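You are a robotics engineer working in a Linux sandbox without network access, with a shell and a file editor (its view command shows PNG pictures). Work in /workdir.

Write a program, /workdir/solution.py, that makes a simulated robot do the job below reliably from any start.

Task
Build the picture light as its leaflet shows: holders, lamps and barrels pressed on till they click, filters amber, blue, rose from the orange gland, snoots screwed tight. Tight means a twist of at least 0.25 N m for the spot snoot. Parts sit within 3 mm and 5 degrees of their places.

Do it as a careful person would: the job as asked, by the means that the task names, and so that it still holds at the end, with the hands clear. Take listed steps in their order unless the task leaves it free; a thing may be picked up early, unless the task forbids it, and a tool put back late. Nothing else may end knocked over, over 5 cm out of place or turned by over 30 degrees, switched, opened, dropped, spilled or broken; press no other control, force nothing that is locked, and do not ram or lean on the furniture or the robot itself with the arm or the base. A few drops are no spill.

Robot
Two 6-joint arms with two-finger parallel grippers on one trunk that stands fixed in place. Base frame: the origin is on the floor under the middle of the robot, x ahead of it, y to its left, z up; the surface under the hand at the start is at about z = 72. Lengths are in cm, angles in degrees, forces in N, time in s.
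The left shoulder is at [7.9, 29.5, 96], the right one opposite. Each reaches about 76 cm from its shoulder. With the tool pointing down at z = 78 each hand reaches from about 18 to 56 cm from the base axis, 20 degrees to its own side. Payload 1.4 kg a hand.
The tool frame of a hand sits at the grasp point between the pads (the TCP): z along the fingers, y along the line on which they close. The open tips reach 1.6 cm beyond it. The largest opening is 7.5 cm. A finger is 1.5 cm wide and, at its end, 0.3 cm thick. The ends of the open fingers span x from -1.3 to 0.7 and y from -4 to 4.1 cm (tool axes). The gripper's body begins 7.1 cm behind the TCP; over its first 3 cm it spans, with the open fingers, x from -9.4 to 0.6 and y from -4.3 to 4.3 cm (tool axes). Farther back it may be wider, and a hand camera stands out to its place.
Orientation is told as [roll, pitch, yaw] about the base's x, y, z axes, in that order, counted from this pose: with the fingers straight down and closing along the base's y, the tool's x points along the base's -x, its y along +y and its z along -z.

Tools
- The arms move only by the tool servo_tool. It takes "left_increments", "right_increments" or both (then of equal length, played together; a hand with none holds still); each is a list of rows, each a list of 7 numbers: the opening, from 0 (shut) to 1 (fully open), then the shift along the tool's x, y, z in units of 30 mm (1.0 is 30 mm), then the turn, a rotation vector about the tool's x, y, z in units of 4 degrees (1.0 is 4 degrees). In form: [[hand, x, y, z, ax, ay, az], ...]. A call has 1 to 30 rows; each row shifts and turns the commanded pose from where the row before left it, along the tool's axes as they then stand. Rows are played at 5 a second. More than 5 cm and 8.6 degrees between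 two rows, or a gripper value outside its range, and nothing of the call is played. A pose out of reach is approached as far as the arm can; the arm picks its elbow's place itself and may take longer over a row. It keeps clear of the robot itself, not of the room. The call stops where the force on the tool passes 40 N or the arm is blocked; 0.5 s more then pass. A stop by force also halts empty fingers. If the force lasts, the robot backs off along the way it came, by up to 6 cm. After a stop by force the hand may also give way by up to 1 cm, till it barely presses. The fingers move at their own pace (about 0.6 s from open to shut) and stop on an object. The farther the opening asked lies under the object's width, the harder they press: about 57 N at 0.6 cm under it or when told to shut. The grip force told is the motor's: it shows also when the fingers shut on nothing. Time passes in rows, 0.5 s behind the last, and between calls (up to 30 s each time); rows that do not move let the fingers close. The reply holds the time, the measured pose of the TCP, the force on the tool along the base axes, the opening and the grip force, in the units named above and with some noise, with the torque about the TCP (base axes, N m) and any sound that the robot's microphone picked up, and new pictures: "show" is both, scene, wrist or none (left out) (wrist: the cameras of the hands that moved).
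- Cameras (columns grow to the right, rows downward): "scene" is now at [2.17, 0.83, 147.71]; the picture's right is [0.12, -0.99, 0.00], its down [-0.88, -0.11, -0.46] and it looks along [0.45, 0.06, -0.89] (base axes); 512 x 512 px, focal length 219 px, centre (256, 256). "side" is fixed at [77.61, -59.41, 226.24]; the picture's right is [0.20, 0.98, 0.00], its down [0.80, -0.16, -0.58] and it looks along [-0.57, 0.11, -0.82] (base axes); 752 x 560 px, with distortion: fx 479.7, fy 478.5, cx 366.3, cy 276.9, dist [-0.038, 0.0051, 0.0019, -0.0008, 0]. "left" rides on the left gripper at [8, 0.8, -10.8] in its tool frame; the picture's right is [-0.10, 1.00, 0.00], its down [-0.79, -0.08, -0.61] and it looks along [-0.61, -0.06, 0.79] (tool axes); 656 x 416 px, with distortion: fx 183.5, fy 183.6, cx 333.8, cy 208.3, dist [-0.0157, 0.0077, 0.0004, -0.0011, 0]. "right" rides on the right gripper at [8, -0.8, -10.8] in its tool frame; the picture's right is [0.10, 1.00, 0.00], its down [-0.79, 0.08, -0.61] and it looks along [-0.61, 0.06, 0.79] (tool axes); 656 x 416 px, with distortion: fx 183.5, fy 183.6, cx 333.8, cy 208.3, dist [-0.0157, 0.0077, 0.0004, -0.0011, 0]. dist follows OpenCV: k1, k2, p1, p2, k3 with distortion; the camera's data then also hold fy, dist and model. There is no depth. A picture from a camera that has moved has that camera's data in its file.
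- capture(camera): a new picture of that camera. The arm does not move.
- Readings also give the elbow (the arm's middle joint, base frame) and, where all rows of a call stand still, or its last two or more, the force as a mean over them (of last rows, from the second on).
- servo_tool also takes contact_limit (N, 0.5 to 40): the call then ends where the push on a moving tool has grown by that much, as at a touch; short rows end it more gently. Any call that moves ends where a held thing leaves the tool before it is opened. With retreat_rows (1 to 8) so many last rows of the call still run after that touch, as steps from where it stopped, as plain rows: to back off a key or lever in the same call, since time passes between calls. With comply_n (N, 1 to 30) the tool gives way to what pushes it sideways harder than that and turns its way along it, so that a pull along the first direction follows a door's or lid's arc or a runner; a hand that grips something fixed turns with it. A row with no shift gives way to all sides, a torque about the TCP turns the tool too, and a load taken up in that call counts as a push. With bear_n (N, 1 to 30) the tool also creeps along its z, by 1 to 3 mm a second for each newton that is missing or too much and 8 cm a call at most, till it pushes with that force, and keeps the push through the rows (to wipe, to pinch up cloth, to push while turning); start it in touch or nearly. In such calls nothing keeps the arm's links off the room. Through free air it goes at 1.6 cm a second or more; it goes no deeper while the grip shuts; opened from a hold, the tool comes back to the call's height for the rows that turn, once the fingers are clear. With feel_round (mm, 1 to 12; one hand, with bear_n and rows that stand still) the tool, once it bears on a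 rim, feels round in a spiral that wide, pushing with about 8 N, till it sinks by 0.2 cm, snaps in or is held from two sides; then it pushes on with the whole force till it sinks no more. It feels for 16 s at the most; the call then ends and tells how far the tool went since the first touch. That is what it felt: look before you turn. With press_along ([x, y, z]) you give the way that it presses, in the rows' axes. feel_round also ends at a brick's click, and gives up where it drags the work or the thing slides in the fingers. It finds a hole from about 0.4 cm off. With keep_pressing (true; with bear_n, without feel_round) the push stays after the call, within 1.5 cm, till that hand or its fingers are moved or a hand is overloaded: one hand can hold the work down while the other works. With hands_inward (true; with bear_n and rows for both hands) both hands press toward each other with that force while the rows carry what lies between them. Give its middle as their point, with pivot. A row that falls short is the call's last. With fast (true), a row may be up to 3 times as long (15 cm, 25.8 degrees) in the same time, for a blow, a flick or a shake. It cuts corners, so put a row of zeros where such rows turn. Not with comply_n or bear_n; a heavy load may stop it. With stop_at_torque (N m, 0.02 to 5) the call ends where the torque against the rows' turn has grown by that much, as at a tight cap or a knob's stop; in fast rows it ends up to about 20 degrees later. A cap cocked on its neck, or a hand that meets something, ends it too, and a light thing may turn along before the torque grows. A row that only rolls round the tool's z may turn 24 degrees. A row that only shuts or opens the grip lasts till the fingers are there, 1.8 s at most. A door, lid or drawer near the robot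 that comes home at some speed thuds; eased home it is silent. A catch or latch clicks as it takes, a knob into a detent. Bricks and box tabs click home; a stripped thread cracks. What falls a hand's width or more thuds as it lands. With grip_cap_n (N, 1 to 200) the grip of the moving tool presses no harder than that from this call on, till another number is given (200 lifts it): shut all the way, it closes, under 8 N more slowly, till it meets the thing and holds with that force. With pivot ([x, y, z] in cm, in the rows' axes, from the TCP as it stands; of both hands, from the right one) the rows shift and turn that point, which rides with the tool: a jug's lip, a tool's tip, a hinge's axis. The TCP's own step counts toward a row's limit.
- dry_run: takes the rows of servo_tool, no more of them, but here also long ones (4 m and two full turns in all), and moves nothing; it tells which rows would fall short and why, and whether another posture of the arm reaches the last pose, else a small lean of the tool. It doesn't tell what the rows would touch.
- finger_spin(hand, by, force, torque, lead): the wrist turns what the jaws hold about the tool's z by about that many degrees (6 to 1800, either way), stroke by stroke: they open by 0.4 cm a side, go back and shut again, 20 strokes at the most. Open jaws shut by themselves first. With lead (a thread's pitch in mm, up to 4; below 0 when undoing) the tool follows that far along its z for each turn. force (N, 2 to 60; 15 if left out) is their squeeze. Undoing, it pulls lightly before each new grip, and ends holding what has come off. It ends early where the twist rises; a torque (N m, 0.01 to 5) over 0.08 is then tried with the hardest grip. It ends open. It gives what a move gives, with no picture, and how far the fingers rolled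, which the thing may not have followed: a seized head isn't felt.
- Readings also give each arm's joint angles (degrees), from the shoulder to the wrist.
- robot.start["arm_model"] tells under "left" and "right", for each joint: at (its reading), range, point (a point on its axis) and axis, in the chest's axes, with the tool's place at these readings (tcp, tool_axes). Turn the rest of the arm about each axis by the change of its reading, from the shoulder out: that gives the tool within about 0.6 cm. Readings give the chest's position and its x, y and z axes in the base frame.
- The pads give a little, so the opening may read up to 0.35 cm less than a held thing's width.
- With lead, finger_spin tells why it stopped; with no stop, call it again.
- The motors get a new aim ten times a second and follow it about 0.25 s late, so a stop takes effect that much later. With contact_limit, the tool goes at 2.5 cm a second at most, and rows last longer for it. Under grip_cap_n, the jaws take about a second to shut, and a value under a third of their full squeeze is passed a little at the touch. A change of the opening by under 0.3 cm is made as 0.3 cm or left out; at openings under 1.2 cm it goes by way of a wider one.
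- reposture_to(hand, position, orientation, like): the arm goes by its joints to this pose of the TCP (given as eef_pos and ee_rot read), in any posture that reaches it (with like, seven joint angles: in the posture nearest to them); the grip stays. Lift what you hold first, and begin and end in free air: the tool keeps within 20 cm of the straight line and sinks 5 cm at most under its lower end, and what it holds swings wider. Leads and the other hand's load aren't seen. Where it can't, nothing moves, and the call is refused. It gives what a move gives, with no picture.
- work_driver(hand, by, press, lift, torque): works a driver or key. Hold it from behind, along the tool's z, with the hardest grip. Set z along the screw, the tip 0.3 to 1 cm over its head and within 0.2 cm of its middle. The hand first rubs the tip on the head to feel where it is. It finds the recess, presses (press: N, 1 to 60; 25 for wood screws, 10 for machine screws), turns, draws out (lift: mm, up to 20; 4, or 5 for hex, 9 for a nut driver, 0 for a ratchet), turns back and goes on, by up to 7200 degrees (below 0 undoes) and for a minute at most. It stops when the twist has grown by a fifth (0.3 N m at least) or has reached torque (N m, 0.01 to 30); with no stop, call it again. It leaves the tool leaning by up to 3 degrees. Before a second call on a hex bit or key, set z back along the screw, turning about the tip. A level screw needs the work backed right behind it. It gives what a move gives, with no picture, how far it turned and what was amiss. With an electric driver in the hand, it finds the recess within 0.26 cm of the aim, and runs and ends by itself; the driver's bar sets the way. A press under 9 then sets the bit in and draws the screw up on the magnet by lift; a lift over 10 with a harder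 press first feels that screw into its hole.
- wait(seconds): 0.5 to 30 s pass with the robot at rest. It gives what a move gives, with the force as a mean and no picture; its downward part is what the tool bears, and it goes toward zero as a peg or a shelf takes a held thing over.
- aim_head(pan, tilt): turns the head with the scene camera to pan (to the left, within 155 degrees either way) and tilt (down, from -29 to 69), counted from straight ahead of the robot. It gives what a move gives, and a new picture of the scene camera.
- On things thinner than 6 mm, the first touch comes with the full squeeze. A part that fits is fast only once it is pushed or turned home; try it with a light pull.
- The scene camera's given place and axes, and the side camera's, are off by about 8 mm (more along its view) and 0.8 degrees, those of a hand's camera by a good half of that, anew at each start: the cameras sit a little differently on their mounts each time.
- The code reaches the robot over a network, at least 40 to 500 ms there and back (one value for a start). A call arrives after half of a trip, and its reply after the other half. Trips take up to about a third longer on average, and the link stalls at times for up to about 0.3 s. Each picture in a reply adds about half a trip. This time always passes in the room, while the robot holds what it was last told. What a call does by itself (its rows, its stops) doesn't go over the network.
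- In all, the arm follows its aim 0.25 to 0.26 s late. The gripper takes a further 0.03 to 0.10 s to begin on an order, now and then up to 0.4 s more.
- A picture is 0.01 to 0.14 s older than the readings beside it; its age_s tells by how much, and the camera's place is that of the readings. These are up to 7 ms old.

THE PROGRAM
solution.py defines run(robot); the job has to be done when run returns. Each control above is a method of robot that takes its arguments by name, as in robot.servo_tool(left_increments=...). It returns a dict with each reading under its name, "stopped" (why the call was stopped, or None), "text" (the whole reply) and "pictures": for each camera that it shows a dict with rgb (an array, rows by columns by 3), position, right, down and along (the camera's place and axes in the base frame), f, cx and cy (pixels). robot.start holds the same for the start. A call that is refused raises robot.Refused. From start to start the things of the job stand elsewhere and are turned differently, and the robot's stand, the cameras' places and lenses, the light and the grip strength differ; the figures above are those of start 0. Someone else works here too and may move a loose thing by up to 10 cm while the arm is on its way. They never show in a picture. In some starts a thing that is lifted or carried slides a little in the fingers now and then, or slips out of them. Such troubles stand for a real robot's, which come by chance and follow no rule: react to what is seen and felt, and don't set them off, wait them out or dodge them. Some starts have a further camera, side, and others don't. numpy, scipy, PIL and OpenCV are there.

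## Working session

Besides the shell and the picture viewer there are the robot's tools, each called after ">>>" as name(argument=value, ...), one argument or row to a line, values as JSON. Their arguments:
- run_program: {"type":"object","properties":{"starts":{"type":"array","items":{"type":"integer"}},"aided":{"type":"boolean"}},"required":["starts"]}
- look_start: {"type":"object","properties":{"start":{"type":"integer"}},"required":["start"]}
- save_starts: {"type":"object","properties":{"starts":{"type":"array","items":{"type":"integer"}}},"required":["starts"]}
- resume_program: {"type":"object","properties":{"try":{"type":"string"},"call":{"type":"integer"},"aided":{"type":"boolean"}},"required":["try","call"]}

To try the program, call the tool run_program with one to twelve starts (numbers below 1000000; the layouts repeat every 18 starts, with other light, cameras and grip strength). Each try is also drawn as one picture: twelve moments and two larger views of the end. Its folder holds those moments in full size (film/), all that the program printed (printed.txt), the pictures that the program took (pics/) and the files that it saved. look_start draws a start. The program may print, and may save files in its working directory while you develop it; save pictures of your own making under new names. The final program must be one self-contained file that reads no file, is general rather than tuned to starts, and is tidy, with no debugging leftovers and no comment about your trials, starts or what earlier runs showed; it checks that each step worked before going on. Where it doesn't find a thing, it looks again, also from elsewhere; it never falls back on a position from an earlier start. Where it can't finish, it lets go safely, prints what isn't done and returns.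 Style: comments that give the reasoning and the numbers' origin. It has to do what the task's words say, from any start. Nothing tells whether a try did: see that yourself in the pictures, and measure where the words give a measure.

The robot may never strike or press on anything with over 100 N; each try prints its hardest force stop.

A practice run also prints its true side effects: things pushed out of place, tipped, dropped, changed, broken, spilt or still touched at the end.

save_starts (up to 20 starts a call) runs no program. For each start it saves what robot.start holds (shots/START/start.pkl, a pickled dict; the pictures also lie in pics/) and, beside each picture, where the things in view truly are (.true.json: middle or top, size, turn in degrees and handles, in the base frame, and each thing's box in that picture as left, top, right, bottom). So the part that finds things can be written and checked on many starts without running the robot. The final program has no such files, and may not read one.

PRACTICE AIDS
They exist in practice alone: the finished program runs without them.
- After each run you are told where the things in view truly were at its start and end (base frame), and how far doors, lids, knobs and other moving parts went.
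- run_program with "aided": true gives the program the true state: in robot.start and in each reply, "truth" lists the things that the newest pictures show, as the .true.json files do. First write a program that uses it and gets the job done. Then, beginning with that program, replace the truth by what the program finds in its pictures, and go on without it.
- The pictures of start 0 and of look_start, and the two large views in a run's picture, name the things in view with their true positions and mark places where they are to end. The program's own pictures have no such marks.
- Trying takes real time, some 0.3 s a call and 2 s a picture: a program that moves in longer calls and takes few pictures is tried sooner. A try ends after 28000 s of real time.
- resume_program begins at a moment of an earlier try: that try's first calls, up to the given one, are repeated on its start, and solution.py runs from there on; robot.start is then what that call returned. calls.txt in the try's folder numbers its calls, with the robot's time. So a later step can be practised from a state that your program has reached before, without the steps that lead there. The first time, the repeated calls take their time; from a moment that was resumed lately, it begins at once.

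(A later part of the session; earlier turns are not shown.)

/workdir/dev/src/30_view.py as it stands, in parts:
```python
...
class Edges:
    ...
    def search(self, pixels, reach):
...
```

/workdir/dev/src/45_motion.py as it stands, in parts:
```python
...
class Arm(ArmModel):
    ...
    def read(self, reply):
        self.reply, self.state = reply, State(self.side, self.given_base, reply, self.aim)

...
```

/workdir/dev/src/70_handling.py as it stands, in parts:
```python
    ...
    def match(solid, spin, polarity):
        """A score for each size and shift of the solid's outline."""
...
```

```bash
cd /workdir/runs; cat 040_start48/out.txt | awk '/MOUNT barrel/{f=1} f' | grep -v "^\S* \S* held\|\] bar 0\|\] stack\|  |" | cut -c1-200 | sed 's/ ling bar.*//; s/ *\[\([0-9]*\) \([0-9]*\)s\]/\1 \2/' | head -120
```

```text
509 1088 MOUNT barrel 2 cost 0.1 spin 100
516 1099 lamp passed? [-0.2  -0.22 -0.85]
516 1099 hover 0.74 sunk 0.3 in-area mm2 6.4 [0. 0. 0.]
520 1105 peck 0 aim [0. 0. 0.] reached [-0.8   0.37 -1.31] chance 0.56 holder[45.2, -10.9, 77.6] y-88 t0 barrel[45.4, -10.8, 82.8] y-18 t5
521 1108 straight [-0.03  0.13  0.  ] [-0.06  0.11  0.47] [4.97 2.11 4.97]
522 1109 press 14 [-0.08 -0.07  0.37] [ 0.72  0.67 13.22] False
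523 1111 press 22 [-0.3  -0.12 -0.05] [ 0.89  0.21 18.61] True
524 1113 unloaded [-0.02  0.07  0.11] [-0.64  0.33  2.16]
526 1117 CHECKPOINT n7 call 526
526 1117 FETCH barrel [ 57.22 -17.47  75.62] tilt 0 slot 1 right cost 0.7 lean 25.0 width 4.88
530 1121 seen 1 0.7 [ 0.02 -0.02 -0.06] [-0.21  0.26  0.  ]
531 1126 reach [0.   0.13 0.26] step [ 0.01  1.84  0.   -1.39 -0.   -0.01] lag [ 0.22  1.34  0.12 -0.88  0.65  0.68] lean [ 0.06 -0.41  0.09]
532 1130 reach [ 0.23 -0.16  0.26] step [ 0.01  1.25  0.   -0.96 -0.   -0.01] lag [-0.18  1.53 -0.1  -0.39  0.06 -0.02] lean [ 0.13 -0.83 -0.21]
533 1135 reach [-0.07  0.19  0.12] step [ 0.01  1.25  0.   -0.96 -0.   -0.01] lag [ 0.15  1.64 -0.23 -0.49  0.05 -0.06] lean [ 0.02 -0.43  0.28]
534 1137 width 4.88
536 1138 MOUNT barrel 1 cost 0.5 spin 80
545 1153 lamp passed? [-0.31 -0.11 -0.57]
545 1153 hover 0.77 sunk 0.3 in-area mm2 5.92 [0. 0. 0.]
552 1164 peck 0 aim [0. 0. 0.] reached [-0.04 -0.29 -1.29] chance 0.5 holder[44.9, 0.1, 77.6] y-89 t0 barrel[45.1, 0.2, 82.9] y37 t5
553 1166 straight [-0.35 -0.15  0.  ] [-0.05  0.03  0.59] [4.65 3.66 4.82]
554 1168 press 14 [-0.24 -0.02  0.29] [ 1.42  0.63 13.08] False
555 1170 press 22 [-0.44 -0.18 -0.27] [ 0.87  0.04 19.06] True
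556 1172 unloaded [-0.    0.07  0.07] [ 0.08 -0.07  1.71]
558 1176 CHECKPOINT n8 call 558
558 1176 FETCH barrel [ 31.95 -24.91  75.65] tilt 0 slot 0 left cost 1.8 lean 35.0 width 4.88
564 1187 seen 1 0.71 [ 0.15 -0.13 -0.04] [0.35 0.02 0.  ]
565 1192 reach [0.13 0.02 0.01] step [-0.02  1.53  0.   -1.25  0.01  0.02] lag [ 0.22  1.45 -0.23 -0.19  0.03  0.35] lean [-1.36 -0.41  0.38]
566 1194 width 4.91
568 1196 MOUNT barrel 0 cost 1.5 spin 180
576 1210 lamp passed? [-0.22  0.2  -0.87]
576 1210 hover 0.77 sunk 0.3 in-area mm2 6.24 [0. 0. 0.]
582 1220 peck 0 aim [0. 0. 0.] reached [-0.51 -1.93 -1.33] chance 0.35 barrel[45.0, 11.0, 82.8] y-98 t6 holder[44.7, 11.1, 77.6] y91 t1
583 1222 straight [-0.2  -0.28  0.  ] [-0.12 -0.09  0.58] [ 4.58 -2.19  4.22]
584 1224 press 14 [-0.35 -0.17  0.49] [ 1.46  0.3  12.47] False
585 1226 press 22 [-0.7   0.02 -0.01] [ 1.26  0.83 19.09] False
586 1227 press 28 [-0.9   0.1  -0.55] [ 1.34  1.77 22.34] True
587 1229 unloaded [-0.13 -0.19  0.02] [ 1.42 -0.23  1.54]
589 1234 CHECKPOINT n9 call 589
589 1234 FETCH amber [56.04  4.4  73.87] tilt 0 slot 0 left cost 1.7 lean 25.0 width 4.6
593 1239 seen 1 0.63 [-0.03  0.09 -0.06] [ 0.12  0.05 -0.  ]
594 1243 reach [-0.08 -0.24  0.18] step [-0.01  1.52  0.   -1.25  0.    0.01] lag [-0.11  1.68 -0.14 -0.36  0.41  0.12] lean [-0.1  -0.25  0.31]
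595 1248 reach [0.14 0.03 0.47] step [-0.01  1.15  0.   -0.96  0.    0.01] lag [ 0.28  2.18 -0.37 -0.31 -0.64 -0.47] lean [-0.22 -0.72 -0.11]
596 1254 reach [-0.15 -0.25  0.26] step [-0.01  1.15  0.   -0.96  0.    0.01] lag [ 0.19  1.86 -0.08 -0.57 -0.02  0.05] lean [-0.29 -0.17  0.34]
597 1256 width 4.51
599 1257 MOUNT amber 0 cost 0.3 spin 330
603 1262 hover 0.58 sunk 0.42 in-area mm2 9.92 [ 0.  0. -0.]
603 1262 TROUBLE a straight way leaves the arm's reach
604 1268 MOUNT amber 0 cost 0.7 spin 200
608 1272 hover 0.59 sunk 0.42 in-area mm2 9.28 [0. 0. 0.]
615 1285 peck 0 aim [0. 0. 0.] reached [ 0.19 -0.33  0.34] chance 0.23 filter[44.5, 10.9, 85.3] y124 t2 barrel[44.7, 11.1, 82.1] y-98 t0
621 1295 peck 1 aim [-1.2  -0.8   0.21] reached [-3.22 -0.88  0.29] chance 0.1 filter[44.2, 10.8, 85.3] y124 t1 barrel[44.7, 11.1, 82.1] y-98 t0
627 1306 peck 2 aim [0.4  0.4  0.21] reached [-0.01  1.24  0.13] chance 0.17 filter[44.5, 11.0, 85.3] y124 t1 barrel[44.7, 11.1, 82.1] y-98 t0
630 1311 peck 3 aim [-0.8  -1.2   0.12] reached [-1.6  -1.3   0.27] chance 0.09 filter[44.3, 10.8, 85.3] y124 t2 barrel[44.7, 11.1, 82.1] y-98 t0
637 1322 peck 4 aim [2.   0.4  0.13] reached [ 1.63  2.58 -5.2 ] chance 0.9 filter[44.6, 11.1, 84.7] y124 t0 barrel[44.7, 11.1, 82.1] y-98 t0
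648 1341 filter 0.8 [ 0.05 -0.05 -0.13] 1.6
648 1341 CHECKPOINT n10 call 648
648 1341 FETCH blue [28.76 -3.47 73.89] tilt 0 slot 1 left cost 0.6 lean 25.0 width 4.6
652 1348 seen 1 0.6 [-0.12 -0.85 -0.01] [0.04 0.02 0.  ]
653 1353 reach [-0.19 -0.1  -0.19] step [-0.03  2.27  0.   -1.91  0.01  0.03] lag [-0.06  1.16 -0.81 -0.58 -0.1  -0.5 ] lean [ 0.3   0.01 -0.47]
654 1355 width 4.55
656 1356 MOUNT blue 1 cost 0.2 spin 120
660 1361 hover 0.57 sunk 0.3941533007075577 in-area mm2 0.48 [0.   0.12 0.  ]
665 1370 peck 0 aim [0.  1.2 0. ] reached [-0.38  2.07 -1.17] chance 0.09 filter[44.5, 0.5, 85.3] y-58 t1 barrel[44.9, 0.0, 82.1] y37 t1
667 1374 straight [-1.01 -0.53  0.  ] [-0.19  0.59  0.46] [ 4.28 -2.84  5.6 ]
668 1377 straight [ 0.09  0.15 -0.  ] [-0.13  0.7   0.5 ] [ 4.31 -2.65  6.2 ]
681 1399 filter 0.78 [-0.95 -0.41  0.6 ] 0.1
681 1399 TROUBLE the blue filter does not lie in its barrel
681 1399 FETCH blue [45.36  0.75 85.24] tilt 0 slot 1 left cost 2.3 lean 25.0 width 4.6
687 1409 seen 1 0.65 [ 0.06 -0.14 -0.03] [ 0.03  0.07 -0.  ]
688 1414 reach [-0.48  0.18 -0.59] step [-0.01  1.76  0.   -0.61  0.01  0.01] lag [ 0.47  1.21  0.13 -0.56 -0.69 -0.55] lean [ 0.69  0.77 -0.25]
689 1419 reach [ 0.13 -0.19  0.45] step [-0.01  1.29  0.   -0.46  0.    0.01] lag [ 0.39  1.84 -0.11 -0.11 -0.61  0.49] lean [-0.84 -1.13  0.07]
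690 1424 reach [ 0.04 -0.05  0.05] step [-0.01  1.29  0.   -0.46  0.    0.01] lag [ 0.37  1.49 -0.05 -0.39 -0.04 -0.5 ] lean [-0.39 -0.74 -0.19]
691 1426 width 4.51
693 1428 MOUNT blue 1 cost 0.2 spin 30
697 1431 hover 0.59 sunk 0.42 in-area mm2 9.92 [ 0.  0. -0.]
702 1440 peck 0 aim [ 0.  0. -0.] reached [-0.19 -0.66 -0.47] chance 0.25 filter[44.7, 0.3, 85.3] y-28 t1 barrel[44.9, 0.1, 82.1] y37 t0
716 1464 filter 0.83 [ 0.    0.11 -0.04] 1.2
716 1464 CHECKPOINT n11 call 716
716 1464 FETCH rose [36.58 14.67 74.  ] tilt 0 slot 2 right cost 0.8 lean 25.0 width 4.6
720 1470 seen 1 0.52 [-0.01 -0.01 -0.02] [-0.04  0.02 -0.  ]
721 1474 reach [0.27 0.11 0.34] step [ 0.01  1.47  0.   -1.21 -0.01 -0.01] lag [-0.18  1.85 -0.13 -0.1  -0.7   0.63] lean [ 0.98 -0.57 -0.12]
722 1479 reach [-0.18 -0.13 -0.09] step [ 0.01  1.24  0.   -1.02 -0.   -0.01] lag [ 0.22  1.41  0.13 -1.05 -0.4   0.03] lean [-0.2  -0.1   0.02]
723 1480 width 4.53
725 1482 MOUNT rose 2 cost 0.3 spin 50
729 1487 hover 0.56 sunk 0.42 in-area mm2 9.120000000000001 [0. 0. 0.]
737 1502 peck 0 aim [0. 0. 0.] reached [ 0.54 -0.1  -1.23] chance 0.26 filter[45.2, -10.9, 85.2] y130 t4 barrel[45.2, -10.9, 82.1] y-18 t1
740 1508 peck 1 aim [ 1.6   0.8  -0.59] reached [ 0.49  0.72 -1.6 ] chance 0.28 filter[45.2, -10.9, 85.1] y130 t4 barrel[45.2, -10.9, 82.1] y-18 t1
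745 1517 peck 2 aim [ 2.8   1.2  -0.99] reached [ 4.04  0.48 -0.16] chance 0.07 filter[45.5, -10.9, 85.3] y130 t5 barrel[45.2, -11.0, 82.1] y-18 t1
749 1524 peck 3 aim [ 2.    1.2  -0.87] reached [-0.15  0.05 -4.44] chance 0.87 filter[45.3, -10.9, 84.9] y135 t3 barrel[45.3, -10.9, 82.1] y-18 t0
760 1540 filter 0.56 [-0.11  0.03 -0.15] 3.5
760 1540 CHECKPOINT n12 call 760
760 1540 FETCH snoot [32.96 36.34 74.85] tilt 0 slot 0 left cost 2.0 lean 15.0 width 5.58
766 1552 seen 1 0.71 [ 0.04 -0.22 -0.02] [-0.06 -0.04  0.  ]
767 1556 reach [-0.2  -0.31 -0.08] step [ 0.01  3.26  0.   -2.68 -0.   -0.01] lag [ 0.01  1.29  0.03 -1.1   0.59  0.03] lean [-0.11 -0.17  0.19]
768 1560 reach [-0.1  -0.28 -0.15] step [ 0.    2.43  0.   -2.02 -0.   -0.  ] lag [ 0.67  1.19 -0.26 -0.44  0.04 -0.89] lean [ 0.01 -0.62 -0.21]
769 1564 reach [-0.2  -0.21 -0.04] step [ 0.    2.44  0.   -2.02 -0.   -0.  ] lag [ 0.61  1.33 -0.16 -0.86 -0.07 -0.74] lean [ 0.16 -0.59 -0.27]
770 1566 width 5.59
772 1568 MOUNT snoot 0 cost 1.0 spin 70
776 1573 hover 1.52 sunk 0.42 in-area mm2 5.28 [0. 0. 0.]
784 1588 peck 0 aim [0. 0. 0.] reached [-0.65 -0.81  1.63] chance 0.23 barrel[44.7, 11.1, 82.1] y-98 t0  snoot[44.7, 11.0, 86.6] y-27 t5
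789 1596 peck 1 aim [0.4  0.4  0.33] reached [-0.11  0.2   1.58] chance 0.27 barrel[44.7, 11.1, 82.1] y-98 t0  snoot[44.7, 11.0, 86.6] y-27 t5
792 1602 peck 2 aim [0.8  0.   0.38] reached [ 0.51 -0.33  0.19] chance 0.34 barrel[44.7, 11.1, 82.1] y-98 t0  snoot[44.7, 11.0, 86.4] y-27 t5
795 1607 peck 3 aim [1.2  0.8  0.23] reached [0.46 0.88 1.85] chance 0.2 barrel[44.7, 11.1, 82.1] y-98 t0  snoot[44.7, 11.1, 86.6] y-27 t5
802 1618 peck 4 aim [1.2 0.  0.3] reached [-0.72  0.42  1.94] chance 0.15 barrel[44.7, 11.1, 82.1] y-98 t0  snoot[44.6, 11.0, 86.6] y-27 t5
805 1624 peck 5 aim [1.2  0.   0.24] reached [ 0.92 -0.49  5.88] chance 0.0 barrel[44.7, 11.1, 82.1] y-98 t0  snoot[44.8, 10.9, 87.0] y-27 t5
809 1631 peck 6 aim [-1.6  -0.8   0.57] reached [-0.04 -0.88  5.55] chance 0.01 barrel[44.7, 11.1, 82.1] y-98 t0  snoot[44.7, 10.8, 86.9] y-28 t6
815 1642 peck 7 aim [-1.6 -0.8  0.9] reached [-0.63 -2.23  7.03] chance 0.0 barrel[44.7, 11.1, 82.1] y-98 t0  snoot[44.6, 10.7, 87.1] y-28 t7
819 1648 peck 8 aim [-2.   -0.4   1.36] reached [-0.45 -2.05  7.7 ] chance 0.0 barrel[44.7, 11.1, 82.1] y-98 t0  snoot[44.5, 10.6, 87.2] y-28 t7
823 1655 peck 9 aim [1.2  0.8  0.94] reached [0.73 0.44 2.56] chance 0.23 barrel[44.7, 11.1, 82.1] y-98 t0  snoot[44.6, 10.8, 86.6] y-28 t9
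825 1659 peck 10 aim [-1.6   0.    2.24] reached [-0.54 -0.21  3.55] chance 0.01 barrel[44.7, 11.1, 82.1] y-98 t0  snoot[44.5, 10.7, 86.7] y-28 t9
827 1662 peck 11 aim [-1.2   0.    2.98] reached [-1.17  0.09  3.63] chance 0.06 barrel[44.7, 11.1, 82.1] y-98 t0  snoot[44.4, 10.8, 86.7] y-29 t9
832 1670 peck 12 aim [-1.2   0.    2.93] reached [-1.75  0.11  4.16] chance 0.1 barrel[44.7, 11.1, 82.1] y-98 t0  snoot[44.4, 10.8, 86.8] y-29 t9
835 1676 peck 13 aim [-1.2   0.    2.51] reached [-1.79 -0.39  4.06] chance 0.17 barrel[44.7, 11.1, 82.1] y-98 t0  snoot[44.4, 10.7, 86.7] y-29 t10
840 1684 peck 14 aim [-0.8   1.6   2.33] reached [-0.25  0.6   4.49] chance 0.0 barrel[44.7, 11.1, 82.1] y-98 t0  snoot[44.6, 10.8, 86.8] y-29 t10
846 1695 peck 15 aim [-0.4   1.6   2.17] reached [-1.9   0.44  5.05] chance 0.17 barrel[44.7, 11.1, 82.1] y-98 t0  snoot[44.4, 10.8, 86.9] y-29 t11
851 1703 peck 16 aim [-0.8   1.6   2.46] reached [-0.3   1.42  4.75] chance 0.01 barrel[44.7, 11.1, 82.1] y-98 t0  snoot[44.5, 10.8, 86.8] y-29 t11
853 1707 peck 17 aim [-0.8   1.2   1.73] reached [-1.1  -0.04  4.65] chance 0.12 barrel[44.7, 11.1, 82.1] y-98 t0  snoot[44.4, 10.7, 86.8] y-29 t11
857 1714 peck 18 aim [-0.4   1.6   0.37] reached [0.58 1.28 4.67] chance 0.01 barrel[44.7, 11.1, 82.1] y-98 t0  snoot[44.5, 10.7, 86.8] y-29 t12
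861 1721 peck 19 aim [ 4.4   2.4  -2.83] reached [ 7.29 -2.18 12.53] chance 0.0 barrel[44.7, 11.1, 82.1] y-98 t0  snoot[45.1, 10.4, 87.6] y-29 t13
866 1729 peck 20 aim [-1.2   1.2   1.17] reached [-0.3  -0.39  5.93] chance 0.0 barrel[44.7, 11.1, 82.1] y-98 t0  snoot[44.5, 10.7, 86.9] y-29 t14
```

```bash
cd /workdir/runs; for r in 038_start36 040_start4[5-9] 040_start5[0-3]; do python3 - $r <<'E'
import sys,re
L=open(sys.argv[1]+'/out.txt').read().split('\n');kind='';o=[]
num=lambda s:[float(x) for x in re.findall(r'-?\d+\.?\d*(?:e-?\d+)?',s)]
cur=None
for l in L:
    m=re.match(r'\[(\d+) \d+s\] (.*)',l)
    if not m: continue
    c,t=m.groups()
    if t.startswith('MOUNT'): kind=t.split()[1];n=0
    if t.startswith('peck'):
        n+=1;last='%s #%d ch%s z%.1f'%(c,n,re.search(r'chance (\S+)',t).group(1),num(t.split('reached')[1])[2]);zs=re.findall(r'(\w+)\[[^\]]*, ([\d.]+)\] y\S+ t(\d+)',t);last+=' '+' '.join('%s %s t%s'%z for z in zs if z[0][-4:]==kind[-4:]);st=''
    if t.startswith('straight'): st=' st %.2f'%num(t)[5]
    if t.startswith('press') and kind in('holder','lamp','barrel'):
        v=num(t)
        if v[0]==14: cur=[kind,last+st,'|']
        if cur: cur.append('%d:%.2f%s'%(v[0],v[3],'*' if 'True' in t else ''))
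    if cur and (t.startswith('unloaded') or t.startswith('TROUBLE')):
        cur.append('un %.2f'%num(t)[2] if t[0]=='u' else t[:30]);print(sys.argv[1][-2:],*cur);cur=None
E
done | sort -k2,2 -s | cut -c1-150
```

```text
36 barrel 444 #5 ch0.06 z5.0 barrel 83.5 t11 st 0.96 | 14:0.86 22:0.55 28:-0.01 33:-0.11 TROUBLE stopped in row 5 (righ
36 barrel 475 #2 ch0.65 z-1.6 barrel 82.8 t4 st 0.56 | 14:0.47 22:0.16 28:-0.33* un 0.02
36 barrel 516 #3 ch0.91 z-3.4 barrel 82.7 t7 st 0.43 | 14:0.30 22:-0.08 28:-0.52* un -0.01
48 barrel 520 #1 ch0.56 z-1.3 barrel 82.8 t5 st 0.47 | 14:0.37 22:-0.05* un 0.11
48 barrel 552 #1 ch0.5 z-1.3 barrel 82.9 t5 st 0.59 | 14:0.29 22:-0.27* un 0.07
48 barrel 582 #1 ch0.35 z-1.3 barrel 82.8 t6 st 0.58 | 14:0.49 22:-0.01 28:-0.55* un 0.02
36 holder 142 #1 ch0.26 z-0.0 holder 78.8 t4 st 0.55 | 14:0.30 22:-0.18* un -0.02
36 holder 166 #1 ch0.43 z-1.4 holder 78.6 t4 st 0.67 | 14:0.43 22:0.35 28:-0.07* un 0.07
36 holder 232 #1 ch0.79 z-3.0 holder 78.5 t5 st 0.57 | 14:0.49 22:0.01* un 0.07
45 holder 190 #1 ch0.2 z-0.3 holder 78.7 t4 st 0.61 | 14:0.29 22:-0.27* un 0.12
45 holder 236 #1 ch0.27 z-1.3 holder 78.6 t4 st 0.52 | 14:0.24 22:-0.36* un 0.07
45 holder 317 #1 ch0.21 z-0.7 holder 78.6 t4 st 0.53 | 14:0.23 TROUBLE stopped in row 5 (righ
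46 holder 194 #1 ch0.46 z-1.9 holder 78.6 t4 st 0.54 | 14:0.31 22:-0.07* un 0.01
46 holder 235 #1 ch0.19 z0.5 holder 78.9 t3 st 1.06 | 14:1.00 22:0.77 28:0.57 TROUBLE stopped in row 5 (righ
46 holder 252 #1 ch0.2 z0.6 holder 78.9 t4 st 1.07 | 14:1.00 22:0.85 28:0.45 TROUBLE stopped in row 5 (righ
46 holder 288 #1 ch0.09 z2.3 holder 78.8 t4 st 0.81 | 14:0.35 TROUBLE stopped in row 5 (righ
47 holder 108 #1 ch0.64 z-2.3 holder 78.5 t4 st 0.71 | 14:0.47 22:0.03 28:-0.31* un 0.14
47 holder 138 #1 ch0.11 z0.6 holder 78.9 t4 st 1.07 | 14:0.98 22:0.82 28:0.55 33:0.04 37:-0.06 un 1.16
47 holder 152 #2 ch0.56 z-2.3 holder 78.6 t4 st 0.53 | 14:0.28 22:-0.30* un 0.05
47 holder 179 #1 ch0.12 z-0.6 holder 78.6 t3 st 0.79 | 14:0.25 TROUBLE stopped in row 5 (righ
48 holder 184 #1 ch0.36 z-1.4 holder 78.6 t3 st 0.84 | 14:0.58 22:0.16 28:-0.08* un 0.07
48 holder 212 #1 ch0.07 z-0.1 holder 78.8 t3 st 1.06 | 14:1.00 22:0.75 28:0.57 TROUBLE stopped in row 5 (righ
48 holder 231 #1 ch0.27 z-0.9 holder 78.8 t4 st 0.51 | 14:0.19 22:-0.23* un -0.05
48 holder 304 #1 ch0.72 z-2.5 holder 78.6 t5 st 0.66 | 14:0.41 22:-0.05 28:-0.46* un -0.01
49 holder 111 #1 ch0.39 z-1.0 holder 78.6 t3 st 0.86 | 14:0.57 22:0.29 28:0.18 33:-0.27* un 0.06
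49 holder 137 #1 ch0.62 z-2.4 holder 78.6 t4 st 0.72 | 14:0.39 22:-0.08 28:-0.33* un -0.02
49 holder 185 #1 ch0.6 z-2.0 holder 78.5 t2 st 0.61 | 14:0.47 22:-0.15 28:-0.53* un 0.14
50 holder 133 #1 ch0.24 z-0.4 holder 78.8 t4 st 1.07 | 14:1.02 22:0.93 28:0.74 33:0.29 TROUBLE stopped in row 5 (righ
50 holder 150 #1 ch0.59 z-2.2 holder 78.6 t4 st 0.56 | 14:0.28 22:-0.14* un 0.03
50 holder 175 #1 ch0.16 z-0.9 holder 78.7 t4 st 1.06 | 14:1.03 22:0.85 28:0.57 TROUBLE stopped in row 5 (righ
50 holder 191 #1 ch0.38 z-1.8 holder 78.6 t3 st 0.46 | 14:0.22 22:-0.20* un 0.01
50 holder 213 #1 ch0.25 z-0.9 holder 78.6 t4 st 0.64 | 14:0.30 22:-0.07 TROUBLE stopped in row 5 (righ
50 holder 286 #1 ch0.13 z0.4 holder 78.6 t3 st 0.77 | 14:0.59 22:0.12 28:-0.37* un 0.27
51 holder 111 #1 ch0.81 z-2.9 holder 78.5 t4 st 0.64 | 14:0.56 22:0.12 28:-0.08* un 0.08
51 holder 138 #1 ch0.57 z-1.8 holder 78.6 t5 st 0.79 | 14:0.49 22:0.02* un 0.08
51 holder 208 #3 ch0.07 z3.9 holder 78.9 t3 st 1.48 | 14:1.36 22:1.23 28:0.97 33:0.46 TROUBLE stopped in row 4 (righ
51 holder 230 #2 ch0.04 z3.6 holder 78.9 t5 st 1.37 | 14:1.28 22:1.14 28:0.88 33:0.34 TROUBLE stopped in row 4 (righ
52 holder 139 #2 ch0.7 z-2.9 holder 78.5 t4 st 0.51 | 14:0.25 22:-0.09* un 0.09
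52 holder 167 #1 ch0.2 z0.1 holder 78.9 t4 st 0.95 | 14:0.88 22:0.75 28:0.52 TROUBLE stopped in row 5 (righ
52 holder 188 #1 ch0.13 z-1.0 holder 78.8 t3 st 0.56 | 14:0.23 22:-0.23* un 0.01
53 holder 196 #1 ch0.16 z0.6 holder 78.9 t4 st 1.09 | 14:0.84 TROUBLE stopped in row 5 (righ
53 holder 213 #1 ch0.36 z-1.7 holder 78.6 t3 st 0.57 | 14:0.28 TROUBLE stopped in row 5 (righ
36 lamp 272 #1 ch0.68 z-3.8 lamp 81.7 t5 st 0.05 | 14:-0.04 22:-0.18* un -0.05
36 lamp 307 #1 ch0.15 z1.9 lamp 82.1 t5 st 0.22 | 14:0.10 22:-0.10* un 0.12
36 lamp 349 #3 ch0.31 z0.3 lamp 81.9 t3 st 0.53 | 14:0.51 22:0.42 28:0.38 33:-0.04 37:-0.08 un 0.53
36 lamp 393 #11 ch0.63 z-2.9 lamp 81.6 t2 st 0.13 | 14:0.10 22:0.04 28:-0.13* un 0.05
48 lamp 358 #1 ch0.73 z-4.9 lamp 81.6 t2 st -0.05 | 14:-0.10 22:-0.21 28:-0.47 33:-0.93* un -0.13
48 lamp 404 #3 ch0.69 z-0.7 lamp 81.6 t2 st 0.41 | 14:0.27 22:0.06 28:-0.42* un 0.22
48 lamp 455 #2 ch0.16 z0.2 lamp 81.9 t4 st 0.74 | 14:0.64 22:0.40 28:-0.09 33:-0.14 TROUBLE stopped in row 5 (left
48 lamp 490 #2 ch0.48 z-2.2 lamp 81.6 t4 st 0.17 | 14:0.09 22:-0.08 28:-0.66 33:-0.78* un 0.06
49 lamp 221 #1 ch0.01 z3.0 lamp 82.1 t5 st 0.28 | 14:0.24 22:0.10 28:-0.23* un 0.20
50 lamp 398 #13 ch0.01 z4.2 lamp 82.1 t4 st 0.88 | 14:0.87 22:0.83 28:0.61 33:0.26 37:0.24 un 0.88
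```

```bash
cd /workdir/runs; grep -h "TROUBLE" 040_start*/out.txt 038_start36/out.txt | sed 's/.*TROUBLE //; s/[0-9.]\+/N/g' | cut -c1-70 | sort | uniq -c | sort -rn; for r in 040_start4[5-9] 040_start5[0-3] 038_start36; do grep -v "  | \|\] held\|\] bar 0\|\] stack" $r/out.txt | grep -B1 "no clear way\|will not take\|held up\|lies under\|did not close" | cut -c1-130 | sed "s/^/${r: -2} /" | grep -v "\-\-$" | head -12; done
```

```text
     16 the lamp can be neither mounted nor put down
     15 stopped in row N (right hand): the arm was blocked; the commanded pose
     14 the bar was not found again
      9 no holder was found
      9 no hand can get at the holder
      6 no clear way leads there
      5 the barrel is not where it was
      5 the bar is not where it was
      4 stopped in row N (right hand): the force on the tool changed by as muc
      4 something lies under the holder
      3 the lamp does not find its socket
      2 the snoot does not find its socket
      2 the holder is not where it was
      2 stopped in row N (right hand): the held thing left the tool; the comma
      2 stopped in row N (left hand): the held thing left the tool; the comman
      2 a straight way leaves the arm's reach
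      1 the lamp's plug does not show clearly
      1 the holder does not show in the fingers
      1 the blue filter does not lie in its barrel
      1 stopped in row N (left hand): the arm was blocked; the commanded pose 
46 [301 616s] put down [ 1.39 -0.1   1.61]
46 [301 616s] TROUBLE something lies under the holder
46 [315 640s] put down [0.45 0.08 1.47]
46 [315 640s] TROUBLE something lies under the holder
46 [321 652s] put down [0.44 0.85 1.09]
46 [321 652s] TROUBLE something lies under the holder
48 [258 563s] stop? 14.3 inf [ 52.67 -28.52  75.89] 92
48 [258 563s] TROUBLE no clear way leads there
51 [153 292s] stop? 14.7 inf [ 37.92 -26.85  75.89] 92
51 [153 292s] TROUBLE no clear way leads there
53 [247 491s] put down [0.43 1.01 3.47]
53 [247 491s] TROUBLE something lies under the holder
36 [580 984s] FETCH barrel [ 18.71 -14.27  75.72] tilt 0 slot 0 left cost 5.2 lean -5.0 width 4.88
36 [580 984s] TROUBLE no clear way leads there
36 [580 984s] FETCH barrel [ 18.71 -14.27  75.72] tilt 0 slot 0 right cost 8.4 lean -25.0 width 4.88
36 [594 1000s] TROUBLE no clear way leads there
36 [712 1154s] FETCH barrel [ 18.71 -14.26  75.66] tilt 0 slot 0 left cost 12.8 lean -15.0 width 4.88
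36 [712 1154s] TROUBLE no clear way leads there
36 [712 1154s] FETCH barrel [ 18.71 -14.26  75.66] tilt 0 slot 0 right cost 14.5 lean -25.0 width 4.88
36 [726 1171s] TROUBLE no clear way leads theregrep: warning: stray \ before -
grep: warning: stray \ before -
grep: warning: stray \ before -
grep: warning: stray \ before -
grep: warning: stray \ before -
grep: warning: stray \ before -
grep: warning: stray \ before -
grep: warning: stray \ before -
grep: warning: stray \ before -
grep: warning: stray \ before -
```

```bash
cd /workdir/runs; s(){ grep -v "\] bar 0\|\] stack" $1/out.txt | awk -F'[][ ]' -v a=$2 -v b=$3 '$2>=a && $2<=b' | cut -c1-175; echo; }; s 040_start48 245 276; s 040_start51 143 172; s 038_start36 556 640
```

```text
[250 549s] seen 3 0.43 [ 0.05  0.06 -0.02] [-0.02  0.11  0.52]
[255 559s] reach [-0.11  0.16  0.05] step [-0.01  2.06  0.   -1.79  0.    0.01] lag [-0.04  1.32 -0.17 -1.07 -0.83  0.04] lean [ 0.16 -0.4   0.17]
[256 561s] width 2.53
[258 563s] held holder [0.57 0.66 0.66 0.24 0.14 0.2  0.33 0.23 0.39 0.68 0.49 0.27] lean -137.0 moved [ 0.17 -0.05  0.42]
[258 563s] stop? 14.3 inf [ 52.67 -28.52  75.89] 92
[258 563s] TROUBLE no clear way leads there
[259 569s] stop? 14.6 inf [33.31 -9.6  75.89] 92
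[264 579s] held holder [0.95 0.87] lean -136.5 moved [ 0.01  0.02 -0.01]
[265 583s] put down [-0.16 -0.08  0.3 ]
[268 587s] seen 1 0.73 [-0.16  0.22 -0.02] [0.   0.02 0.7 ]
[268 587s] FETCH holder [ 34.15 -12.19  75.76] tilt 92 slot 0 right cost 9.1 lean -85.0 width 4.9
[272 618s] seen 1 0.76 [ 0.    0.12 -0.01] [-0.03  0.01 -1.28]
[273 623s] reach [-0.12 -0.03 -0.13] step [ 0.01  2.07  0.   -1.58 -0.   -0.01] lag [ 0.29  1.07 -0.2  -0.6   0.57 -0.56] lean [-0.    0.08 -0.05]
[274 624s] width 4.88
[276 626s] held holder [0.96 0.9 ] lean -85.0 moved [-0.07 -0.1   0.01]
[276 626s] stop? 8.9 inf [37.8   4.78 75.89] 92

[144 261s] CHECKPOINT n2 call 144
[144 261s] FETCH holder [ 34.56 -56.1   74.49] tilt 92 slot 0 right cost 19.0 lean 65.0 width 4.9
[148 280s] seen 1 0.54 [ 0.13  0.05 -0.  ] [-0.11 -0.    2.07]
[149 284s] reach [ 0.22 -0.17  0.29] step [-0.01  1.96  0.   -1.94 -0.    0.01] lag [-0.18  1.54 -0.31  0.1  -0.81  0.39] lean [0.47 0.53 0.04]
[150 289s] reach [ 0.07  0.03 -0.06] step [-0.01  1.7   0.   -1.69 -0.    0.01] lag [ 0.28  1.18 -0.11 -0.11 -0.71 -0.41] lean [ 0.45  0.84 -0.17]
[151 290s] width 4.9
[153 292s] held holder [0.67 0.63 0.66 0.44 0.33 0.33 0.38 0.23 0.33 0.39 0.64 0.3 ] lean 64.8 moved [0.08 0.08 0.07]
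[153 292s] stop? 14.7 inf [ 37.92 -26.85  75.89] 92
[153 292s] TROUBLE no clear way leads there
[154 299s] stop? 18.7 inf [ 37.92 -26.85  75.89] 92
[159 311s] held holder [0.68 0.67 0.6  0.62 0.33 0.36 0.43 0.31 0.43 0.38 0.38 0.22] lean 65.3 moved [-0.07 -0.16  0.15]
[160 315s] put down [-0.19  0.34 -0.05]
[163 320s] seen 1 0.56 [-0.21  0.34 -0.01] [-0.14  0.01  1.64]
[163 320s] FETCH holder [ 36.47 -28.94  75.77] tilt 91 slot 0 right cost 9.0 lean -45.0 width 4.9
[167 348s] seen 1 0.58 [ 1.21 -0.59 -0.03] [ 0.05 -0.   -1.42]
[168 352s] reach [ 0.11 -0.16 -0.25] step [-0.03  2.84  0.   -2.38  0.    0.04] lag [-0.31  0.56 -0.49 -0.46  0.96  0.73] lean [-0.32  0.35 -0.09]
[169 356s] reach [-0.01 -0.07 -0.11] step [-0.02  2.1   0.   -1.77  0.    0.03] lag [-0.06  0.89 -0.05 -0.18  0.98  0.27] lean [-0.22  0.69 -0.13]
[170 357s] width 4.86
[172 359s] held holder [0.75 0.69] lean -45.4 moved [ 0.35 -0.21 -0.28]
[172 359s] stop? 7.5 inf [ 27.79 -29.47  73.2 ] 0

[580 984s] FETCH barrel [ 18.71 -14.27  75.72] tilt 0 slot 0 left cost 5.2 lean -5.0 width 4.88
[580 984s] TROUBLE no clear way leads there
[580 984s] FETCH barrel [ 18.71 -14.27  75.72] tilt 0 slot 0 right cost 8.4 lean -25.0 width 4.88
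[594 1000s] TROUBLE no clear way leads there
[594 1000s] FETCH barrel [ 18.71 -14.27  75.72] tilt 0 slot 0 left cost 9.2 lean -5.0 width 4.88
[598 1011s] seen [0.02] [-0.64 -0.81 -0.  ] [-0.  0. -0.]
[598 1011s] TROUBLE the barrel is not where it was
[609 1027s] on socket? 0 0.13
```

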